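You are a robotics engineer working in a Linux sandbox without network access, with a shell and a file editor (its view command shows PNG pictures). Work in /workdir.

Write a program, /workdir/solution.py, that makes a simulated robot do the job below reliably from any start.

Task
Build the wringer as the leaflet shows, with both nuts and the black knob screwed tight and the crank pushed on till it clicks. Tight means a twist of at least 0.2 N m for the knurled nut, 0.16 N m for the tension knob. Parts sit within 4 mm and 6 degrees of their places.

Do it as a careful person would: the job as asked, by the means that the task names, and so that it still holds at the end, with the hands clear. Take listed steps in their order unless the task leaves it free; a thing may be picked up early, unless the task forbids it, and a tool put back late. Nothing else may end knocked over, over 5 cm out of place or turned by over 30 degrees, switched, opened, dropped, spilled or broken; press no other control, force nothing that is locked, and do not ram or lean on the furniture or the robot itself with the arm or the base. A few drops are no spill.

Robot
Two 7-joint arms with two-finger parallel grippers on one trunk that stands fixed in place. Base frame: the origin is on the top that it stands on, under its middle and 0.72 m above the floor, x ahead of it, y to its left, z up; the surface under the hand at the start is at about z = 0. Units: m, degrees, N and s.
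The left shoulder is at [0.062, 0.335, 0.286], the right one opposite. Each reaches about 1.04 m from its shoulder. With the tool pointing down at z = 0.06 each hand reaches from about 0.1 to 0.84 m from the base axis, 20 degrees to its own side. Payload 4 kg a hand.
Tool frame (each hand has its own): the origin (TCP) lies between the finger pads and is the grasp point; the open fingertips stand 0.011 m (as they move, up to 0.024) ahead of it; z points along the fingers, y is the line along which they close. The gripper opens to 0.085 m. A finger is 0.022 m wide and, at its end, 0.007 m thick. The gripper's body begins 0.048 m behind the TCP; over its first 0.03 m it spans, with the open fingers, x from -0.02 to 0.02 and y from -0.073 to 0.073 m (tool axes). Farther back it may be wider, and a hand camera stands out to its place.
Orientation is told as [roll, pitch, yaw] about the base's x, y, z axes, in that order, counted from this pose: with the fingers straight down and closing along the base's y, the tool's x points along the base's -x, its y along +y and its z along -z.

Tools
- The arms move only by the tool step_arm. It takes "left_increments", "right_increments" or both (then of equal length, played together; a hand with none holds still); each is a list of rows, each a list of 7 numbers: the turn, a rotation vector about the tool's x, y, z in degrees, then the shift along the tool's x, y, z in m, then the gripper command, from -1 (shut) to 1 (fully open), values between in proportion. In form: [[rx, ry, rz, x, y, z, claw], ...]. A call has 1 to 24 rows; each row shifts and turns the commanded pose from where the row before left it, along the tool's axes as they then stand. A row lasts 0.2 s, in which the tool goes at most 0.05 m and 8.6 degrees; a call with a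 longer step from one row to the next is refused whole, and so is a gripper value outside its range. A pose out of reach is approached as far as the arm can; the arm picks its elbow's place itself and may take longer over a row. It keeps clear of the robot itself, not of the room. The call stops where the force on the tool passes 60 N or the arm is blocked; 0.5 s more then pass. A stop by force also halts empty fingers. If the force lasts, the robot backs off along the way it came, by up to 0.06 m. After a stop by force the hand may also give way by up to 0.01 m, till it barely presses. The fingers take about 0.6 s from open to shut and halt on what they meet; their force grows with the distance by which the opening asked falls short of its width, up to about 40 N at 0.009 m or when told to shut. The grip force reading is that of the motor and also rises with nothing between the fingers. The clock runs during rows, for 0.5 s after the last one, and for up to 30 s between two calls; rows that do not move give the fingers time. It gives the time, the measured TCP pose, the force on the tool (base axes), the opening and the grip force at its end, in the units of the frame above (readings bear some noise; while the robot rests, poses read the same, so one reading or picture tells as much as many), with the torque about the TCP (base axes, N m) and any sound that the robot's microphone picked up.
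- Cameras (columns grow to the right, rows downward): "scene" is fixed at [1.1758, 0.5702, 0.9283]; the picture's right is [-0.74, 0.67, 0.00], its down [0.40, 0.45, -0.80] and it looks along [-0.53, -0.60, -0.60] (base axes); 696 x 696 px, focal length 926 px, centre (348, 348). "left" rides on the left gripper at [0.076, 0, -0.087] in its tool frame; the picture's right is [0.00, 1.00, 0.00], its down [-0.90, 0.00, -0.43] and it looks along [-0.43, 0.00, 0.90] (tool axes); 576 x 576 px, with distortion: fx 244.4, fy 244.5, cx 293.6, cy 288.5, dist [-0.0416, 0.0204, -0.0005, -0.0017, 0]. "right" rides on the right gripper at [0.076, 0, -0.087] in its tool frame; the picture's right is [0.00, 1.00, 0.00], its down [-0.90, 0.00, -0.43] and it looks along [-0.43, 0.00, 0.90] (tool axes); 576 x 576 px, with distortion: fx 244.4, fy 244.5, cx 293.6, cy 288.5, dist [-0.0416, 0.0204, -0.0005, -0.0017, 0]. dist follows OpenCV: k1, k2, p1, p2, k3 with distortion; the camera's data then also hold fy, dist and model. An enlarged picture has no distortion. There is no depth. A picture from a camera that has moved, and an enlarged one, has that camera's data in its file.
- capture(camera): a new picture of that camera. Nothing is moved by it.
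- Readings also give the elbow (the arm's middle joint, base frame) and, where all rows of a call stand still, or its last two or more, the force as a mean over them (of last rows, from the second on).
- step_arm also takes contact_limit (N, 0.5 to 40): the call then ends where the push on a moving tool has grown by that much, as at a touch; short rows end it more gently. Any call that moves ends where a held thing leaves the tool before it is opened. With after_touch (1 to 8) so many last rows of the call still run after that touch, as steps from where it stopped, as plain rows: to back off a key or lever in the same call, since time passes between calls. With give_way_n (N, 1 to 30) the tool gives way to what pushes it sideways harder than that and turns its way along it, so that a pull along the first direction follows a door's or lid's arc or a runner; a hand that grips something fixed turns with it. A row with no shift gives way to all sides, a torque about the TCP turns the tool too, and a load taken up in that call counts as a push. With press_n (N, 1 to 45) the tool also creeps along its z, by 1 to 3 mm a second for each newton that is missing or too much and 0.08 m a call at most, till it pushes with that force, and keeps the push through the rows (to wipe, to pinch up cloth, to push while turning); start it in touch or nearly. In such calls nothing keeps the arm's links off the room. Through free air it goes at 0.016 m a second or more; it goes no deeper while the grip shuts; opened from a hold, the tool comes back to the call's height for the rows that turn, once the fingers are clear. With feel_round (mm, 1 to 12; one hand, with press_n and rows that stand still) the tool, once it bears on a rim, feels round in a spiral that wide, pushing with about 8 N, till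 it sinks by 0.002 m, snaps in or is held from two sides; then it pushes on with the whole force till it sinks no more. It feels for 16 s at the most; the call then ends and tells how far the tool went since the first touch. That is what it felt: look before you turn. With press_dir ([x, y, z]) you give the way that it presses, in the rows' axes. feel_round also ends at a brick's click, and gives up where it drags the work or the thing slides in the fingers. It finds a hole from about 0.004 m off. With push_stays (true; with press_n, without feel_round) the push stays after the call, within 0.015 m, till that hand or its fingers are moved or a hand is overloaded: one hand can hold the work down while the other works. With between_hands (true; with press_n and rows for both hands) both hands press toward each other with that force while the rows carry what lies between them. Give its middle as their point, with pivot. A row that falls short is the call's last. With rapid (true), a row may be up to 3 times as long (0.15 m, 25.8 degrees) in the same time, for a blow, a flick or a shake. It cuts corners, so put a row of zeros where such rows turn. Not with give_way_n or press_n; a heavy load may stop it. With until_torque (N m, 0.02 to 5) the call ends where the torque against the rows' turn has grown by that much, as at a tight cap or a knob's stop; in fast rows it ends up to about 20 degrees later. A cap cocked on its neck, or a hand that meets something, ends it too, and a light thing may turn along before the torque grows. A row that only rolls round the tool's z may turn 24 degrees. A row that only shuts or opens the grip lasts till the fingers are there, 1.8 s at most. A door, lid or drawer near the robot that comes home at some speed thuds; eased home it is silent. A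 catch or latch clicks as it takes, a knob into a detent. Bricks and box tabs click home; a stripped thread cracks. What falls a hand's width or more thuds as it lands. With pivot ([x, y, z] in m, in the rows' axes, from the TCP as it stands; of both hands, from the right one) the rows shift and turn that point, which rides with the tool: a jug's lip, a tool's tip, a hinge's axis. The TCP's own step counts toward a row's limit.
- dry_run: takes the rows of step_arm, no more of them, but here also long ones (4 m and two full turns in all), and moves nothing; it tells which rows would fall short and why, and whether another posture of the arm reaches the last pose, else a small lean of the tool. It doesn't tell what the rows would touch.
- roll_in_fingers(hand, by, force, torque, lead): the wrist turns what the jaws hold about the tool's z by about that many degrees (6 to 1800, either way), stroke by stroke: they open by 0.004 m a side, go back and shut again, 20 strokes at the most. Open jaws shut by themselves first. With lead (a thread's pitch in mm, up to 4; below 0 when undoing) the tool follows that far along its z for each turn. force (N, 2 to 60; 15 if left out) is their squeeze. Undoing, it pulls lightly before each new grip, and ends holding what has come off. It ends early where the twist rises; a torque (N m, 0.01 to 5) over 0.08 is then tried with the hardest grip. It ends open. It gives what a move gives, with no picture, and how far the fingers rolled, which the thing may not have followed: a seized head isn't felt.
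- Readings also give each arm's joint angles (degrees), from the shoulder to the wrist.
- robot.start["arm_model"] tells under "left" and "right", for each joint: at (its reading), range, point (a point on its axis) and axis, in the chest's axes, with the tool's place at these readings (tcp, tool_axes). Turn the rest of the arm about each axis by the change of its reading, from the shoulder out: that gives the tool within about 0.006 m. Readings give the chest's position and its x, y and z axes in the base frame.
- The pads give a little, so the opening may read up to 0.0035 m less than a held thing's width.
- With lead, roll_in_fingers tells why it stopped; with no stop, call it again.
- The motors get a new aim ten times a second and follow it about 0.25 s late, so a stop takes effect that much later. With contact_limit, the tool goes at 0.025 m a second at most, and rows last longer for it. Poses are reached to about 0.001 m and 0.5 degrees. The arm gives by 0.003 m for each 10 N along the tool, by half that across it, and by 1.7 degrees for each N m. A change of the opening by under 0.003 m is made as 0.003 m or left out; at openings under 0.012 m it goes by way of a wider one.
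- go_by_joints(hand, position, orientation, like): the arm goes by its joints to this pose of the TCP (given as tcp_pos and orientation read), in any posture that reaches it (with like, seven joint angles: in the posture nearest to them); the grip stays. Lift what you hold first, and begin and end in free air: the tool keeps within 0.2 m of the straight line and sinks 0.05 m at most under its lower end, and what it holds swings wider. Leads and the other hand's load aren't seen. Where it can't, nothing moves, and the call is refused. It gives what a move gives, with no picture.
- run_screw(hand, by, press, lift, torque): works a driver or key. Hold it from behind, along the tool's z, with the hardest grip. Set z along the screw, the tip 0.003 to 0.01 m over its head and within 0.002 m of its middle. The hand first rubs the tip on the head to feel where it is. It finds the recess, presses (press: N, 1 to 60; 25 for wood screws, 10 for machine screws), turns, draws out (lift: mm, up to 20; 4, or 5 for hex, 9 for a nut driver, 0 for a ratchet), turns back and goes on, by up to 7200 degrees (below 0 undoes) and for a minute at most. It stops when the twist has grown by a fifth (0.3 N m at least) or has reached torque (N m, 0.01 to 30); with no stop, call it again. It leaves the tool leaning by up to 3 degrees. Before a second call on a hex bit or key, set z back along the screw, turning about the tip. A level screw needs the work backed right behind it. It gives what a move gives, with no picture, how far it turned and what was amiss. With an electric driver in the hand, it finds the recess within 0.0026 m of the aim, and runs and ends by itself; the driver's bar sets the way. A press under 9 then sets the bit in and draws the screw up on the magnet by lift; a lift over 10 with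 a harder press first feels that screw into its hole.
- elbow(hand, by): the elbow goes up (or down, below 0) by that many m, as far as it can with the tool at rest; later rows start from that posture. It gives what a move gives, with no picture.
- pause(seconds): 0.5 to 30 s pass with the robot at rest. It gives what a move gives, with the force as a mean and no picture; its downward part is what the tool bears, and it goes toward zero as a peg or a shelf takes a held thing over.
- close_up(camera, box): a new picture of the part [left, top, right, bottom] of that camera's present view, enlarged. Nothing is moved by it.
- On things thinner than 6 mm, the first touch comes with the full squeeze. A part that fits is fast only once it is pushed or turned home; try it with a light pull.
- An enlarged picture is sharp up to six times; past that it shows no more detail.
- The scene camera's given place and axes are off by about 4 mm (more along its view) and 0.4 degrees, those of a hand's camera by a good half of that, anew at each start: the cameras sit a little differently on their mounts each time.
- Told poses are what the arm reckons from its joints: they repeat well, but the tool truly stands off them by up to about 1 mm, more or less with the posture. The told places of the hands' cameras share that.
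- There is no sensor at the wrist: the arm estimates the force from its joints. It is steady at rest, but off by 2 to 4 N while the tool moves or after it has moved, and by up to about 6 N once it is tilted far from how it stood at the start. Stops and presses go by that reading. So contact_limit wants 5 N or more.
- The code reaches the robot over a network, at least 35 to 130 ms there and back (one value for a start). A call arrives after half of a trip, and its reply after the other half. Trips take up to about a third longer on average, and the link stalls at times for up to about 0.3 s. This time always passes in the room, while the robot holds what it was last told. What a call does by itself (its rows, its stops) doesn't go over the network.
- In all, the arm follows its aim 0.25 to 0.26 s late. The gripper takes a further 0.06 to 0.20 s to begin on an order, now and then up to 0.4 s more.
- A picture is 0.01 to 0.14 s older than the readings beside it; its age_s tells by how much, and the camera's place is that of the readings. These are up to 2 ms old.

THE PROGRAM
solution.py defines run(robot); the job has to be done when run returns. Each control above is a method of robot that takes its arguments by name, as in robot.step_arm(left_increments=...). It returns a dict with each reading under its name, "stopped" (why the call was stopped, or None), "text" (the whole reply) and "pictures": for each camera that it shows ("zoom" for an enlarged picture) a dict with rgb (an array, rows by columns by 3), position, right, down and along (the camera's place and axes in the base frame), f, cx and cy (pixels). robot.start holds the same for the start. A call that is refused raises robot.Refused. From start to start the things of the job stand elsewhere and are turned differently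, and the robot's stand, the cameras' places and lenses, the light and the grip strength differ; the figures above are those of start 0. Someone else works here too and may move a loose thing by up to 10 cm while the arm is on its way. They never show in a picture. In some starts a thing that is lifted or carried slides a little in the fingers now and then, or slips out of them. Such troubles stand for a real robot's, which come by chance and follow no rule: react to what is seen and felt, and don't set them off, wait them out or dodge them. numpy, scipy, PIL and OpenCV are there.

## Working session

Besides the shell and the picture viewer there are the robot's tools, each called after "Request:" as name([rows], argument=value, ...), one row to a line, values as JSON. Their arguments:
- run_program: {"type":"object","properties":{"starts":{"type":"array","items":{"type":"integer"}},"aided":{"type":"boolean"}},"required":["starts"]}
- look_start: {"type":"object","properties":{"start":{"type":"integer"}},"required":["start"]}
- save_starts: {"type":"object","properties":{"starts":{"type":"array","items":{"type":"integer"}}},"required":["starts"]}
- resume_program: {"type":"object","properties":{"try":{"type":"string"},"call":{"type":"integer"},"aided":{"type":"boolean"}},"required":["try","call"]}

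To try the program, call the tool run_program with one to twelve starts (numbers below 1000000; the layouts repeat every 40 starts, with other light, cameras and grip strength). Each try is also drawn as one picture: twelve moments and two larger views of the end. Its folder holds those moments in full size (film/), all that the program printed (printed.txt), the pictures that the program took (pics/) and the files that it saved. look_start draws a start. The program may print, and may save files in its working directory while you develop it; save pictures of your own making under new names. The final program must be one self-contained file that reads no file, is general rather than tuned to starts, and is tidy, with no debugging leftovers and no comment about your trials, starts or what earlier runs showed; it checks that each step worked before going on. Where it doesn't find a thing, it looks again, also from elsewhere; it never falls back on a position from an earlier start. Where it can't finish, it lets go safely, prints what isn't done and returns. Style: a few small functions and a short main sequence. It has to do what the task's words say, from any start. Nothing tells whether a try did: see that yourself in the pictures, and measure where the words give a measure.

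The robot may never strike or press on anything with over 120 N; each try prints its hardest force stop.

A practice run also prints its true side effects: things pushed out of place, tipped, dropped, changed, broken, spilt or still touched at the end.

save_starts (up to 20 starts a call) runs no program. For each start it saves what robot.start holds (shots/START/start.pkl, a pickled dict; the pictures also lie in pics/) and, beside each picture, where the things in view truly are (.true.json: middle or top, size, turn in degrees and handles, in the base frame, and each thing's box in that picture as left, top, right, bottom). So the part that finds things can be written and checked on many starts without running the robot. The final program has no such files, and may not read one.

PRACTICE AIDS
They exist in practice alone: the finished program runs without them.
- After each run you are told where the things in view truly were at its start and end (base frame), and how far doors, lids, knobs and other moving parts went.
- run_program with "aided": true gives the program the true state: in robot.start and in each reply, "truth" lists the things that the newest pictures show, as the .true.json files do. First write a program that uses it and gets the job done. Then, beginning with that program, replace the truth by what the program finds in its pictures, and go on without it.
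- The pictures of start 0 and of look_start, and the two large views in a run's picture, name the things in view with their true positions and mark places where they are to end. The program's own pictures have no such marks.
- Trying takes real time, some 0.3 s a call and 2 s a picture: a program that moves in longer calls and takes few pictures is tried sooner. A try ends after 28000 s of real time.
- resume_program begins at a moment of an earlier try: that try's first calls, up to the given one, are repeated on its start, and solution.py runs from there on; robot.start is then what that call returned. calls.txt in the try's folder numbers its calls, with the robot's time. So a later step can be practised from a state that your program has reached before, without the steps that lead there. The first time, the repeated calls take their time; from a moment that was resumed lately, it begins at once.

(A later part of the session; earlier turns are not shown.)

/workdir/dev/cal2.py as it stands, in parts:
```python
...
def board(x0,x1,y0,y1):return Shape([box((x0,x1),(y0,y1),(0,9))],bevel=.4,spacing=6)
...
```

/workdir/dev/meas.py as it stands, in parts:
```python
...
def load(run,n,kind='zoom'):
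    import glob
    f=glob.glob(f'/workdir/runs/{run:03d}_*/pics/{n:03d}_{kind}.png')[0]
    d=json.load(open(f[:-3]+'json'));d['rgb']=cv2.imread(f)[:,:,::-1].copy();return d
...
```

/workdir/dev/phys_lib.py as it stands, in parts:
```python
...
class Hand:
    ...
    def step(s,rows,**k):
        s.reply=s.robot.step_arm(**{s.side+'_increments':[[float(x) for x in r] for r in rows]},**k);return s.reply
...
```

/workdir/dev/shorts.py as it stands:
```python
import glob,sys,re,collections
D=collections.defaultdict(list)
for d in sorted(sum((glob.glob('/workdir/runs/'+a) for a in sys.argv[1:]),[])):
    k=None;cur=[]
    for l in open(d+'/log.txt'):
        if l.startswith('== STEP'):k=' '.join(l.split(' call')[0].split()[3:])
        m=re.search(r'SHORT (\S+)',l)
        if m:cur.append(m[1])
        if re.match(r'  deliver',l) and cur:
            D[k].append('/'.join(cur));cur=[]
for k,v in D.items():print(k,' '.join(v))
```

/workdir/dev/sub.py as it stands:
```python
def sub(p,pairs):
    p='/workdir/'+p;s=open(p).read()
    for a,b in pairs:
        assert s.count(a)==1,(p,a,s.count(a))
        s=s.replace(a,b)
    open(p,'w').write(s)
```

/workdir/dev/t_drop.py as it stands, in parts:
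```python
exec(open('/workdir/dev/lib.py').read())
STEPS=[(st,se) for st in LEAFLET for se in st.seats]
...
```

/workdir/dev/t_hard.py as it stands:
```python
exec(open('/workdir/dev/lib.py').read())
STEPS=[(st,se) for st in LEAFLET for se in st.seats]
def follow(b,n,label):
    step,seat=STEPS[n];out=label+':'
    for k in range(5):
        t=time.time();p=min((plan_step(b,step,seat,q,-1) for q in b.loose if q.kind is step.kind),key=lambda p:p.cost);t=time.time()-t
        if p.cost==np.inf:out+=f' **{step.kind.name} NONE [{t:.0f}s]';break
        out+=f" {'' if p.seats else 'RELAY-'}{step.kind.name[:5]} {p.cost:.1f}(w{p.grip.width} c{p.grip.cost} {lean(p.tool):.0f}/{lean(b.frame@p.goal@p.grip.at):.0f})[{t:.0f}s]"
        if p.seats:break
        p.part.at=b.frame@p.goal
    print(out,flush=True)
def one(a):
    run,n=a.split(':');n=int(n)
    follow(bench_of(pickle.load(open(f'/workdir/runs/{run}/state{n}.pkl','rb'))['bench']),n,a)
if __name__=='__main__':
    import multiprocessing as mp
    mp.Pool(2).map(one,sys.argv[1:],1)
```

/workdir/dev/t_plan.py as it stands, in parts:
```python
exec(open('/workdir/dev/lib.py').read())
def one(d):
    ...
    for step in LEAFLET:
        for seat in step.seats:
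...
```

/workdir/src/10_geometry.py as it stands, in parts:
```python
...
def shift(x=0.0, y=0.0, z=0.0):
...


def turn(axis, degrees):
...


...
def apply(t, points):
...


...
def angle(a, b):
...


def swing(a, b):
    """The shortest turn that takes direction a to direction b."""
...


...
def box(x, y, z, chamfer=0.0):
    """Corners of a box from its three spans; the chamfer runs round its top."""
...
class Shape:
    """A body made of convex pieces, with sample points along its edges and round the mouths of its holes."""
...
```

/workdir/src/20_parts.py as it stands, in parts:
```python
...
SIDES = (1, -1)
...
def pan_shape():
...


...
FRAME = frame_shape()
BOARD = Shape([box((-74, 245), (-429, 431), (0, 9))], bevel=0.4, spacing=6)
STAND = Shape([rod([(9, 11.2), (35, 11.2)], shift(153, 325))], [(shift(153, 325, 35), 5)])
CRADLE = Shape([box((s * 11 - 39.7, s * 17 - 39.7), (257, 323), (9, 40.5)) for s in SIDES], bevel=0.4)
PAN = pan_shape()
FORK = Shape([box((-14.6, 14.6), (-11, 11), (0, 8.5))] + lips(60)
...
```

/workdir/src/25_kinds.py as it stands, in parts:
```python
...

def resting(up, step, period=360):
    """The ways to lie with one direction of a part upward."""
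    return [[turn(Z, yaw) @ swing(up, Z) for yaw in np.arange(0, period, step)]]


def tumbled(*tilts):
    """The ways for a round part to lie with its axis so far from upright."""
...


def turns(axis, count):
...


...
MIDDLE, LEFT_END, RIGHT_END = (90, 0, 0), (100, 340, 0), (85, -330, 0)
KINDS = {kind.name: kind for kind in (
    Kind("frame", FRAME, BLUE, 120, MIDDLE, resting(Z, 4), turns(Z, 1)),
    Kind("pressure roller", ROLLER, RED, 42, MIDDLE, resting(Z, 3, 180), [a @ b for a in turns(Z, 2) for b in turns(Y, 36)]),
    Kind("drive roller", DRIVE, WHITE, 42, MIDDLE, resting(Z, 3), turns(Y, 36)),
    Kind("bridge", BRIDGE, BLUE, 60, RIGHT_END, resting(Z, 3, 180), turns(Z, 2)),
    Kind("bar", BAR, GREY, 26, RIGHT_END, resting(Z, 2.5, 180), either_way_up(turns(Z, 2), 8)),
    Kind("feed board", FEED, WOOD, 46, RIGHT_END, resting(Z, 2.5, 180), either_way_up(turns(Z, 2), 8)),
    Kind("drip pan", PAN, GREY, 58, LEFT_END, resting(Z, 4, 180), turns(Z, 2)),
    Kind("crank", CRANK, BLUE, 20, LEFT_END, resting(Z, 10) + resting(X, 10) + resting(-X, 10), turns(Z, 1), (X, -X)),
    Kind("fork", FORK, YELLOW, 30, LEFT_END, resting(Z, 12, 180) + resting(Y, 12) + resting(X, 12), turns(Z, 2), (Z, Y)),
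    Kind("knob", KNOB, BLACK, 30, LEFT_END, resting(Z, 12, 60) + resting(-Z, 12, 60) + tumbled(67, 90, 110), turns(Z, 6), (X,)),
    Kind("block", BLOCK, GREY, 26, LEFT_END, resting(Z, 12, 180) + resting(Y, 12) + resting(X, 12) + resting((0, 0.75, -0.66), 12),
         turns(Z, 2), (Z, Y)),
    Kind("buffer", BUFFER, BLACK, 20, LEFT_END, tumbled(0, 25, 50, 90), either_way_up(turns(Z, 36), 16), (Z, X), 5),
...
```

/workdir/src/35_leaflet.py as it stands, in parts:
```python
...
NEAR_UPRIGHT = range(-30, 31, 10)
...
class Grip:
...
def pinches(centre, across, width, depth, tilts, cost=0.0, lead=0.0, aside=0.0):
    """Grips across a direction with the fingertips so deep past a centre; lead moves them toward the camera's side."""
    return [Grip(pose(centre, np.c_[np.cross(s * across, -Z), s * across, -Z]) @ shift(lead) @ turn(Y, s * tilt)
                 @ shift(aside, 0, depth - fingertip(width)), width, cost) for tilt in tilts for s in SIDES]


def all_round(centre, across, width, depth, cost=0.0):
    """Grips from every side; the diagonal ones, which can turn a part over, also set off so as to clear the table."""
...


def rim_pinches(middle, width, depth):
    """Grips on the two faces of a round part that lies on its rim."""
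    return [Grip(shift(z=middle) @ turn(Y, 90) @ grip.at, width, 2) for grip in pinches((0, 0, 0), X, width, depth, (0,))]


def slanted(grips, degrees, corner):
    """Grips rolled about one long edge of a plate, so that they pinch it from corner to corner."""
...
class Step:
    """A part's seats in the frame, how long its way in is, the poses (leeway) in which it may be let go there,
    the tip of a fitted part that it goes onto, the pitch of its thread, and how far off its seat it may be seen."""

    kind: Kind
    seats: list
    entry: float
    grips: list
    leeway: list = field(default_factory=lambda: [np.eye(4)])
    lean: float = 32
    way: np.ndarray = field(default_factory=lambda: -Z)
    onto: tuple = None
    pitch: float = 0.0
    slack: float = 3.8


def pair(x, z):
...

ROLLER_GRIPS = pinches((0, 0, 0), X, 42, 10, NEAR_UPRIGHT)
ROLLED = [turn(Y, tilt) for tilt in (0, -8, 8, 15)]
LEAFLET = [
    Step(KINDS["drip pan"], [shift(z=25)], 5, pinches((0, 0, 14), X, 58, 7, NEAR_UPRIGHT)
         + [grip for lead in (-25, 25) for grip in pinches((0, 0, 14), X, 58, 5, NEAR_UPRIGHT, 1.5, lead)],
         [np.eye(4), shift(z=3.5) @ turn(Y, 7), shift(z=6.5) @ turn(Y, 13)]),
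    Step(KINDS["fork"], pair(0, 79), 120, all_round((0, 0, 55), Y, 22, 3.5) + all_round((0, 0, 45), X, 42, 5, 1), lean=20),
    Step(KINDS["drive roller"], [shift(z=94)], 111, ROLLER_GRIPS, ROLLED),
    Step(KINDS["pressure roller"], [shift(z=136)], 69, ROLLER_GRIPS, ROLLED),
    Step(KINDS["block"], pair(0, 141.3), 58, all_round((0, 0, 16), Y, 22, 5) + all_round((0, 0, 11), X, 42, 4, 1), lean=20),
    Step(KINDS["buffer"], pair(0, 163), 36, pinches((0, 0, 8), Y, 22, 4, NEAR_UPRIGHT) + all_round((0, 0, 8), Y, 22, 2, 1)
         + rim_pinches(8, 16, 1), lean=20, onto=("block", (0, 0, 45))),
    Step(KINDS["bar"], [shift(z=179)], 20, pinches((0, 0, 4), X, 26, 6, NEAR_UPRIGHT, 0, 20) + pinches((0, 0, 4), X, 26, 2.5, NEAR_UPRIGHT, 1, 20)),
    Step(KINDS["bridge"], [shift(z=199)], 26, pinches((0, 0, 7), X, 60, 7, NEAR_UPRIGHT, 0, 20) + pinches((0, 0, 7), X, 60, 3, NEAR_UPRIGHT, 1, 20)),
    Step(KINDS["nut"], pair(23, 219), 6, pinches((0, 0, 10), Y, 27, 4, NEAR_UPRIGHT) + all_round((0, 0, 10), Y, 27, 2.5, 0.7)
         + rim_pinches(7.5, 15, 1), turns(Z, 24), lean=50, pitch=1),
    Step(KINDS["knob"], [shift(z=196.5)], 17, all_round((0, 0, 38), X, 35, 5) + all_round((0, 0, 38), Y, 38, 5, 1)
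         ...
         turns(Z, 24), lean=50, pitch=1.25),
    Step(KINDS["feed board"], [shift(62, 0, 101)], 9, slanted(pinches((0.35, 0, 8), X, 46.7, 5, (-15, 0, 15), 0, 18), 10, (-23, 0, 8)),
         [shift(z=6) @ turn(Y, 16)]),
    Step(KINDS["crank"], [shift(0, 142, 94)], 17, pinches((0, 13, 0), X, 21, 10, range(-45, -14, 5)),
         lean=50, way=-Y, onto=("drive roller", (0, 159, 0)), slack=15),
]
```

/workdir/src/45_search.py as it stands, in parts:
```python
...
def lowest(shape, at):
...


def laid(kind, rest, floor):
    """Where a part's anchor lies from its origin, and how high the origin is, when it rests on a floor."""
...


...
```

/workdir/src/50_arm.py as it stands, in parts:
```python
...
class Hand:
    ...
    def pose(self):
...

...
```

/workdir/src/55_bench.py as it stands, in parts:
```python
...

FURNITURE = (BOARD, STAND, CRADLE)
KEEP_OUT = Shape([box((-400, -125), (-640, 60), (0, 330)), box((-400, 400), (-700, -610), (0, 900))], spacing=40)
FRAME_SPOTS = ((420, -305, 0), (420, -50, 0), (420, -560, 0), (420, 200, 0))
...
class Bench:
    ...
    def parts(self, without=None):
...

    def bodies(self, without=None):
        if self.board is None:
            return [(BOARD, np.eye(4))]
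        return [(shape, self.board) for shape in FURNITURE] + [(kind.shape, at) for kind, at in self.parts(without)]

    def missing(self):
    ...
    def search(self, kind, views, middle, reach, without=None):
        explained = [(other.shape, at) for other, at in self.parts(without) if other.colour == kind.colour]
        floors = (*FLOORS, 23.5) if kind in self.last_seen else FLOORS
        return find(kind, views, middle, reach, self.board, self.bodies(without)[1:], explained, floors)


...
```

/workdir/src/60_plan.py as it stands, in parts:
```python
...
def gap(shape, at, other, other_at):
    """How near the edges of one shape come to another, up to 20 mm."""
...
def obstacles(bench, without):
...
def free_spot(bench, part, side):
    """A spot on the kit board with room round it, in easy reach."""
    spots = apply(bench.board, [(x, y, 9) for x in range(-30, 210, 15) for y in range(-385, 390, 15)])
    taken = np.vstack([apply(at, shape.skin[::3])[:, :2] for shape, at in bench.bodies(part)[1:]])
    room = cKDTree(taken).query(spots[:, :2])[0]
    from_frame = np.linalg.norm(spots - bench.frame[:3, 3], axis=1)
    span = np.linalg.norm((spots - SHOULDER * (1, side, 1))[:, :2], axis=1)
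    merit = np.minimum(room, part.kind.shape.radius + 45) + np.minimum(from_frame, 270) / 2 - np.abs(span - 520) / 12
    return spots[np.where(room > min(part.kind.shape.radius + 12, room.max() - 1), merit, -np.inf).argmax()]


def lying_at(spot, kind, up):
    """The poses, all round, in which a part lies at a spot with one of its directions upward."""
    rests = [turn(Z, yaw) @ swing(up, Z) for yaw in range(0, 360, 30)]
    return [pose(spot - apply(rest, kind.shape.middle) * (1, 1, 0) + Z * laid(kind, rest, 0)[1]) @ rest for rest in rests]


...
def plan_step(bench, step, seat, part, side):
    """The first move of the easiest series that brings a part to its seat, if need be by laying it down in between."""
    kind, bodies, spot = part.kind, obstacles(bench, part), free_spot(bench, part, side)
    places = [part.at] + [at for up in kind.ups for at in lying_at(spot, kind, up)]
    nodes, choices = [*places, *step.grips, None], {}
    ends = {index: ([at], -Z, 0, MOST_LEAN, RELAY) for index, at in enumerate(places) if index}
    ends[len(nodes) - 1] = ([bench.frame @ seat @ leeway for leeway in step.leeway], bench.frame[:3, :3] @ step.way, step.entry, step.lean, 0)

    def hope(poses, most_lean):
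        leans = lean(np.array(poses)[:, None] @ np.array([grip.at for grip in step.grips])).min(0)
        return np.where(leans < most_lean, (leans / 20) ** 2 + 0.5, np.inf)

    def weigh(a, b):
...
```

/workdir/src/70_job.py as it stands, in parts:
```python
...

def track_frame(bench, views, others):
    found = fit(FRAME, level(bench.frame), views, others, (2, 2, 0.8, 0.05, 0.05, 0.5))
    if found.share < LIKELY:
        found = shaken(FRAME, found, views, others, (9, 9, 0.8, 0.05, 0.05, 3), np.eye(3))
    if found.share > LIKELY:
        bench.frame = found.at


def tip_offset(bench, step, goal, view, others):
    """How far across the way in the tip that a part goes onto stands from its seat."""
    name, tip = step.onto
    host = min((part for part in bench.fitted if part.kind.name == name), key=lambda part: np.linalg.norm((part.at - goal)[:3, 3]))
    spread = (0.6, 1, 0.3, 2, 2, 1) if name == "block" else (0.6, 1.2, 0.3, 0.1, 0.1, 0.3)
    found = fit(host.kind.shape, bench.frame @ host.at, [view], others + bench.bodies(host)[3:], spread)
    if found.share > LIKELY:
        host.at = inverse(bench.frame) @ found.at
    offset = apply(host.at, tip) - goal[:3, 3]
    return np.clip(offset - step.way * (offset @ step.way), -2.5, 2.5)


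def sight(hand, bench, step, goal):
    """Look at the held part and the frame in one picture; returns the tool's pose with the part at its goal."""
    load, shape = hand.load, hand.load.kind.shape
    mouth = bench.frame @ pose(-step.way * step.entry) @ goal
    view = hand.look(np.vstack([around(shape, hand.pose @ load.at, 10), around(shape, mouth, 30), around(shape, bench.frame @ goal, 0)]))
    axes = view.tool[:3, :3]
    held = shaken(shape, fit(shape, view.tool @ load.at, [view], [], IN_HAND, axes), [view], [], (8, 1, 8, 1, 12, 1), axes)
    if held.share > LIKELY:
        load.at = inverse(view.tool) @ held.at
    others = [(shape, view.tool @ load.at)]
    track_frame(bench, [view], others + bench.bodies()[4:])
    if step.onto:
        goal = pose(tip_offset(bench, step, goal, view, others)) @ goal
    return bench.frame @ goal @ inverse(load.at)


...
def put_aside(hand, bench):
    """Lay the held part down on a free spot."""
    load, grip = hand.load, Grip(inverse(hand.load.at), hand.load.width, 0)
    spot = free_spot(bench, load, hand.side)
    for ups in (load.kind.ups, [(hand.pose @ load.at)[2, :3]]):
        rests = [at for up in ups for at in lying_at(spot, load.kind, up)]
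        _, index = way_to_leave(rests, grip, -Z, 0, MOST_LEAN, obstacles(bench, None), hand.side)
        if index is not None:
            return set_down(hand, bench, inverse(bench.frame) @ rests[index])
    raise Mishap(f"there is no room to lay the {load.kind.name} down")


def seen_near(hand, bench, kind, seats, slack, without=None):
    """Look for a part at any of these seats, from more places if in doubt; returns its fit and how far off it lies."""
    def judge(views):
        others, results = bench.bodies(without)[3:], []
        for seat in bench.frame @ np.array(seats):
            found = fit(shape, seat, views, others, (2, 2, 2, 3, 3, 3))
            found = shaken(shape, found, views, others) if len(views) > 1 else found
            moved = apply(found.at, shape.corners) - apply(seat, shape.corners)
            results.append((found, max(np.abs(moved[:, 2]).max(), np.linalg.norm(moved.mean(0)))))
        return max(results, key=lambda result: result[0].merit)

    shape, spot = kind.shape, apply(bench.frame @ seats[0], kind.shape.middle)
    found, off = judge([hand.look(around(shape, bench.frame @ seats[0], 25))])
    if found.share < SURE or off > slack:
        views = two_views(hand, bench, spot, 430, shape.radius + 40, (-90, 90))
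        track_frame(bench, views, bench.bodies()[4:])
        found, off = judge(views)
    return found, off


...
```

View /tmp/m.jpg

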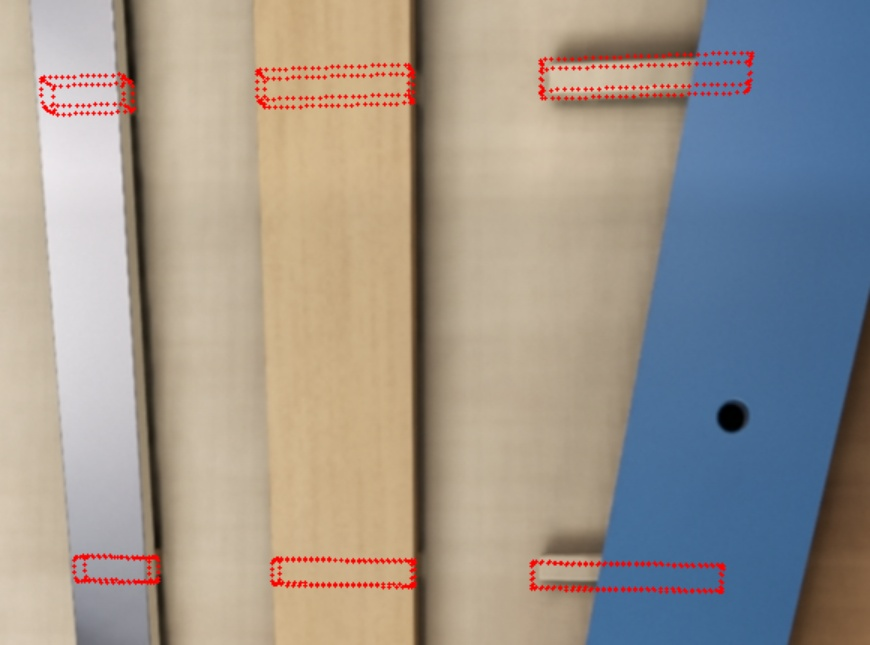

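```bash
cd /workdir && grep -n 'bodies([a-z]*)\[' src/*.py; cat > /tmp/e4.py <<'EOF'
import sys; sys.path.insert(0,'/workdir/dev')
from sub import sub
sub('src/20_parts.py',[
("PAN = pan_shape()","RACKS = Shape([box((x - 3.5, x + 3.5), (y - half, y + half), (9, 17)) for x in (15, 155) for y, half in ((-215, 13), (-293, 23), (-385, 28))])\nPAN = pan_shape()")])
sub('src/25_kinds.py',[
('''def resting(up, step, period=360):
    """The ways to lie with one direction of a part upward."""
    return [[turn(Z, yaw) @ swing(up, Z) for yaw in np.arange(0, period, step)]]''',
'''def resting(*ups, step=12, period=360):
    """The ways to lie with each of these directions of a part upward."""
    return [[turn(Z, yaw) @ swing(up, Z) for yaw in np.arange(0, period, step)] for up in ups]'''),
("resting(Z, 4), turns(Z, 1)","resting(Z, step=4), turns(Z, 1)"),
("RED, 42, MIDDLE, resting(Z, 3, 180)","RED, 42, MIDDLE, resting(Z, step=3, period=180)"),
("resting(Z, 3), turns(Y","resting(Z, step=3), turns(Y"),
("RIGHT_END, resting(Z, 3, 180)","RIGHT_END, resting(Z, step=3, period=180)"),
("GREY, 26, RIGHT_END, resting(Z, 2.5, 180)","GREY, 26, RIGHT_END, resting(Z, step=2.5, period=180)"),
("WOOD, 46, RIGHT_END, resting(Z, 2.5, 180)","WOOD, 46, RIGHT_END, resting(Z, step=2.5, period=180)"),
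("resting(Z, 4, 180)","resting(Z, step=4, period=180)"),
("resting(Z, 10) + resting(X, 10) + resting(-X, 10), turns(Z, 1), (X, -X)),","resting(Z, X, -X, (0, 3, 1), (0, -1, -1), step=10), turns(Z, 1), ((0, 3, 1),)),"),
("resting(Z, 12, 180) + resting(Y, 12) + resting(X, 12), turns(Z, 2), (Z, Y)),","resting(Z, -Z, period=180) + resting(Y, X), turns(Z, 2), (Z, Y)),"),
("resting(Z, 12, 60) + resting(-Z, 12, 60) + tumbled(67, 90, 110)","resting(Z, -Z, period=60) + tumbled(67, 90, 110, 133)"),
("resting(Z, 12, 180) + resting(Y, 12) + resting(X, 12) + resting((0, 0.75, -0.66), 12),\n         turns","resting(Z, period=180) + resting(Y, X, (0, 8, -7), (4, 0, -3)), turns"),
])
sub('src/35_leaflet.py',[
('''    return [Grip(pose(centre, np.c_[np.cross(s * across, -Z), s * across, -Z])''','''    ahead = -X if across[2] else -Z
    return [Grip(pose(centre, np.c_[np.cross(s * across, ahead), s * across, ahead])'''),
('''def rim_pinches(middle, width, depth):
    """Grips on the two faces of a round part that lies on its rim."""
    return [Grip(shift(z=middle) @ turn(Y, 90) @ grip.at, width, 2) for grip in pinches((0, 0, 0), X, width, depth, (0,))]


''','''def along(height, width, depth, lead=0):
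    """Grips across a long part: best deep and at its middle, else shallow or toward an end."""
    return [grip for y, off in ((0, 0), (-30, 2), (30, 2), (-60, 4), (60, 4)) for less, shallow in ((0, 0), (3.5, 1))
            for grip in pinches((0, y, height), X, width, depth - less, NEAR_UPRIGHT, off + shallow, lead)]


'''),
("rim_pinches(8, 16, 1)","pinches((0, 0, 8), Z, 16, 1, (0,), 2)"),
("rim_pinches(7.5, 15, 1)","pinches((0, 0, 7.5), Z, 15, 1, (0,), 2)"),
("ROLLER_GRIPS = pinches((0, 0, 0), X, 42, 10, NEAR_UPRIGHT)\n",""),
("111, ROLLER_GRIPS,","111, along(0, 42, 10),"),("69, ROLLER_GRIPS,","69, along(0, 42, 10),"),
('''pinches((0, 0, 14), X, 58, 7, NEAR_UPRIGHT)
         + [grip for lead in (-25, 25) for grip in pinches((0, 0, 14), X, 58, 5, NEAR_UPRIGHT, 1.5, lead)],
         [np.eye''','''along(14, 58, 7), [np.eye'''),
("pinches((0, 0, 4), X, 26, 6, NEAR_UPRIGHT, 0, 20) + pinches((0, 0, 4), X, 26, 2.5, NEAR_UPRIGHT, 1, 20)","along(4, 26, 6, 20)"),
("pinches((0, 0, 7), X, 60, 7, NEAR_UPRIGHT, 0, 20) + pinches((0, 0, 7), X, 60, 3, NEAR_UPRIGHT, 1, 20)","along(7, 60, 7, 20)"),
('''10, (-23, 0, 8)),
         [shift(z=6) @ turn(Y, 16)]),''','''10, (-23, 0, 8))
         + along(4, 46, 6), [shift(z=6) @ turn(Y, 16)], rack=[shift(85, -293, 17) @ turn(Z, s * 90) for s in SIDES]),'''),
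("range(-45, -14, 5)),\n         lean","range(-45, -14, 5)) + all_round((0, 54, -58.4), Z, 21, 3, 1),\n         lean"),
('''the pitch of its thread, and how far off its seat it may be seen."""''','''the pitch of its thread, how far off its seat it may be seen,
    and the poses on the kit board's rack, if it has to be taken from there."""'''),
("    slack: float = 3.8\n","    slack: float = 3.8\n    rack: list = ()\n"),
])
sub('src/55_bench.py',[
("FURNITURE = (BOARD, STAND, CRADLE)\n",""),
('''    def bodies(self, without=None):
        if self.board is None:
            return [(BOARD, np.eye(4))]
        return [(shape, self.board) for shape in FURNITURE] + [(kind.shape, at) for kind, at in self.parts(without)]
''','''    def standing(self, without=None):
        """The shape and pose of all that stands above the kit board."""
        return [(shape, self.board) for shape in (STAND, CRADLE, RACKS)] + [(kind.shape, at) for kind, at in self.parts(without)]

    def bodies(self, without=None):
        return [(BOARD, np.eye(4))] if self.board is None else [(BOARD, self.board)] + self.standing(without)
'''),
("self.bodies(without)[1:]","self.standing(without)")])
sub('src/60_plan.py',[("bench.bodies(part)[1:]","bench.standing(part)"),
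('''def lying_at(spot, kind, up):
    """The poses, all round, in which a part lies at a spot with one of its directions upward."""
    rests = [turn(Z, yaw) @ swing(up, Z) for yaw in range(0, 360, 30)]
    return [pose(spot - apply(rest, kind.shape.middle) * (1, 1, 0) + Z * laid(kind, rest, 0)[1]) @ rest for rest in rests]
''','''def lying_places(bench, part, ups, side):
    """The poses, all round, in which a part can lie at a free spot with one of these directions upward."""
    shape, spot = part.kind.shape, free_spot(bench, part, side)
    places = [pose(spot - apply(rest, shape.middle) * (1, 1, 0) - Z * lowest(shape, rest)) @ rest for rest in sum(resting(*ups, step=30), [])]
    return [at for at in places if all(min(gap(shape, at, *other), gap(*other, shape, at)) > 3 for other in bench.standing(part))]
'''),
('''    kind, bodies, spot = part.kind, obstacles(bench, part), free_spot(bench, part, side)
    places = [part.at] + [at for up in kind.ups for at in lying_at(spot, kind, up)]
''','''    kind, bodies = part.kind, obstacles(bench, part)
    ups = [*kind.ups] + [part.at[2, :3]] * all(angle(up, part.at[2, :3]) > 10 for up in kind.ups)
    places = [part.at] + lying_places(bench, part, ups, side) + [bench.board @ at for at in step.rack]
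''')])
sub('src/70_job.py',[("bench.bodies(part)[1:]","bench.standing(part)"),
("def track_frame(bench, views, others):\n","def track_frame(bench, views, others=()):\n    others = [*others] + [body for body in bench.standing() if body[0] is not FRAME]\n"),
("others + bench.bodies(host)[3:]","others + bench.standing(host)"),
("track_frame(bench, [view], others + bench.bodies()[4:])","track_frame(bench, [view], others)"),
("bench.bodies(without)[3:]","bench.standing(without)"),
("track_frame(bench, views, bench.bodies()[4:])","track_frame(bench, views)"),
('''    spot = free_spot(bench, load, hand.side)
''',''),
("[at for up in ups for at in lying_at(spot, load.kind, up)]","lying_places(bench, load, ups, hand.side)"),
])
EOF
python3 /tmp/e4.py && python3 dev/names.py; timeout 560 python3 dev/t_drop.py 24 1 3 5 9 10 11 13 14 15 | cut -c1-100
```

```text
src/55_bench.py:37:        return find(kind, views, middle, reach, self.board, self.bodies(without)[1:], explained, floors)
src/60_plan.py:111:    taken = np.vstack([apply(at, shape.skin[::3])[:, :2] for shape, at in bench.bodies(part)[1:]])
src/70_job.py:18:    views, shape, others = [], part.kind.shape, bench.bodies(part)[1:]
src/70_job.py:72:    found = fit(host.kind.shape, bench.frame @ host.at, [view], others + bench.bodies(host)[3:], spread)
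src/70_job.py:89:    track_frame(bench, [view], others + bench.bodies()[4:])
src/70_job.py:155:        others, results = bench.bodies(without)[3:], []
src/70_job.py:167:        track_frame(bench, views, bench.bodies()[4:])
undefined []
unused ['__init__', 'run', '_']
long [(220, 142), (454, 142), (1088, 142), (1130, 142), (1158, 142)]
fork ok 19 / 24 moves Counter({3: 6, 1: 6, 2: 5, 4: 2}) max 4s
     fork up[1. 0. 0.] at[ 33.9 275.2  29.7] gap 5:[] 0s
     fork up[-0. -0. -1.] at[  1.  247.6  38.7] gap 8:[] 1s
     fork up[1. 0. 0.] at[101.2 110.1  30.5] gap 3:[] 0s
     fork up[0. 1. 0.] at[-98.4  40.3  20. ] gap 2:[] 0s
     fork up[0. 0. 1.] at[-78.5  66.9  39. ] gap 3:[] 1s
drive roller ok 24 / 24 moves Counter({1: 23, 2: 1}) max 9s
block ok 20 / 24 moves Counter({1: 8, 3: 8, 2: 4}) max 2s
     block up[0. 1. 0.] at[ 19.4 183.2  19.9] gap 4:[] 0s
     block up[0. 1. 0.] at[-40.7 210.1  20.4] gap 17:[] 0s
     block up[0. 1. 0.] at[  7.2 228.2  20.4] gap 20:[] 0s
     block up[0. 1. 0.] at[-102.9  126.4   11.4] gap 18:[] 0s
bar ok 23 / 24 moves Counter({1: 23}) max 2s
     bar up[0. 0. 1.] at[ 107.4 -250.7   13.1] gap 6:[] 1s
bridge ok 21 / 24 moves Counter({1: 21}) max 1s
     bridge up[0. 0. 1.] at[-113.5 -163.4    7.2] gap 20:[] 1s
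     bridge up[0. 0. 1.] at[-114.5 -278.5   15.8] gap 1:[] 1s
     bridge up[0. 0. 1.] at[ 279.2 -508.2    7.2] gap 20:[] 0s
nut ok 24 / 24 moves Counter({1: 10, 2: 8, 3: 5, 4: 1}) max 22s
knob ok 23 / 24 moves Counter({1: 11, 2: 11, 3: 1}) max 5s
     knob up[0.9 0.  0.4] at[ 26.6 164.6  21.2] gap 1:[] 1s
feed board ok 22 / 24 moves Counter({2: 20, 1: 2}) max 5s
     feed board up[0. 0. 1.] at[  24.7 -172.8   12.9] gap 1:[] 2s
     feed board up[0. 0. 1.] at[-132.8 -121.6    3.5] gap 20:[] 1s
crank ok 20 / 24 moves Counter({3: 12, 2: 8}) max 1s
     crank up[1. 0. 0.] at[-114.3   99.7   19.4] gap 0:[] 0s
     crank up[-1. -0. -0.] at[-33.1 240.7  19.4] gap 1:[] 0s
     crank up[1. 0. 0.] at[-131.    85.9   10. ] gap 20:[] 0s
     crank up[-1. -0. -0.] at[-60.8 154.4  19.6] gap 3:[] 0s
```

```bash
cd /workdir && timeout 560 python3 dev/t_plan.py '016_start*' | cut -c1-520
```

```text
start0: drip  1.2(15/0) fork 0.5(5/5) fork 0.5(5/5) drive 0.8(3/0) press 0.8(1/0) block 0.5(5/5) RELAY-block 11.9(0/0) block 0.6(5/5) buffe 0.2(2/0) buffe 0.2(1/0) bar 0.5(2/0) bridg 2.4(15/0) nut 1.2(16/0) RELAY-nut 23.4(4/0) nut 12.2(45/45) RELAY-knob 27.3(7/0) knob 12.6(45/45) feed  4.3(10/26) crank 4.0(25/25) 5s
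start1: drip  2.4(4/7) RELAY-fork 11.8(15/15) fork 0.4(5/5) RELAY-fork 11.9(0/0) fork 0.6(5/5) drive 0.6(2/0) press 0.9(0/0) block 0.8(5/5) block 0.7(5/5) buffe 0.2(1/0) buffe 0.3(1/0) bar 0.6(2/0) bridg 0.6(2/0) nut 1.8(14/5)[3s] nut 8.6(2/45) knob 12.1(42/45) feed  5.4(10/26) crank 4.0(25/25) 8s
start2: drip  1.5(3/0) fork 0.6(5/5) fork 0.6(5/5) drive 0.7(0/0) press 0.7(3/0) block 0.5(5/5) block 0.5(5/5) buffe 0.2(0/0) RELAY-buffe 13.1(13/9) buffe 1.9(19/10) bar 0.4(0/0) bridg 0.4(2/0) nut 0.2(1/0) nut 0.5(5/10) knob 15.8(46/45) feed  5.0(9/26) crank 4.1(25/25) 4s
start4: drip  2.3(4/0) fork 0.5(5/5) fork 0.4(5/5) drive 0.8(1/0) press 0.8(2/0) block 0.5(5/5) block 0.5(5/5) buffe 0.5(1/0) buffe 2.9(21/10) bar 0.6(2/0) bridg 0.5(2/0) nut 0.2(2/0) nut 2.0(12/5) knob 9.5(41/30) feed  5.2(9/26) crank 4.0(25/25) 6s
start3: drip  1.9(8/0) fork 0.4(5/5) fork 0.7(5/5) drive 0.8(3/0) press 0.8(3/0) block 0.5(4/5) block 0.7(5/5) buffe 1.4(0/0)[5s] buffe 1.4(1/0)[2s] bar 1.5(1/0) bridg 0.6(4/0) nut 0.3(6/0) RELAY-nut 23.3(5/0) nut 12.2(45/45) knob 17.0(46/45) feed  3.2(10/26) crank 4.0(24/25) 10s
start5: drip  2.8(4/0) fork 0.4(5/5) fork 5.2(5/5) drive 1.0(4/0) press 0.9(4/0) block 0.5(5/5) block 0.6(5/5) buffe 0.6(1/0) buffe 0.7(1/0) bar 0.6(3/0) bridg 0.6(1/0) nut 0.6(8/0) nut 1.2(11/10) RELAY-knob 25.2(16/16) knob 12.3(44/45) feed  5.4(10/26) crank 4.0(25/25) 5s
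start6: drip  1.5(4/0) fork 0.4(5/5) fork 0.6(5/5) drive 0.8(4/0) press 0.8(0/0) block 0.5(5/5) block 1.6(5/5) buffe 0.3(0/0) buffe 0.5(1/0) bar 0.5(2/0) bridg 0.5(1/0) nut 0.2(1/0) nut 2.7(10/15) RELAY-knob 28.6(15/15) knob 12.5(45/45) feed  4.3(10/26) crank 4.0(25/25) 5s
start7: drip  0.7(1/7) fork 1.5(5/5) fork 0.5(5/5) drive 0.8(0/0) press 0.8(4/0) block 0.8(5/5) RELAY-block 11.9(0/0) block 0.6(5/5) buffe 0.2(0/0) buffe 2.6(17/15) bar 0.5(2/0) bridg 0.5(1/0) nut 0.2(3/0) nut 1.8(12/10) knob 0.4(5/5) feed  4.5(9/26) crank 4.0(25/25) 4s
start9: drip  1.2(11/7) fork 0.5(5/5) fork 1.5(5/5) drive 0.6(4/0) press 0.9(3/0) block 0.8(6/5) block 0.5(5/5) buffe 0.2(0/0) buffe 0.2(1/0) bar 0.6(3/0) bridg 1.6(19/0) nut 0.2(1/0) nut 0.3(6/0) RELAY-knob 24.4(2/0) knob 12.8(45/45) feed  3.6(9/26) crank 4.1(25/25) 3s
start8: drip  1.8(5/0) fork 0.5(5/5) fork 4.5(15/15) drive 0.8(3/0) press 0.8(4/0) block 1.3(5/5) block 4.1(15/15) buffe 0.6(0/0) buffe 0.6(1/0) bar 0.5(3/0) bridg 1.0(13/0) nut 0.2(2/0) nut 4.5(13/30) RELAY-knob 23.9(2/2) knob 12.4(44/45) feed  6.0(10/26) crank 4.0(25/25) 6s
```

```bash
cd /workdir
grep -n "RESUME" dev/full_main.py | head -2; dev/build.sh dev/trace.py dev/full_main.py
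```

```text
30:    if RESUME:vars(self).update(SAVED['hands'][name]);self.robot,self.reply=robot,robot.start
33:RESUME=None
1644 solution.py
```

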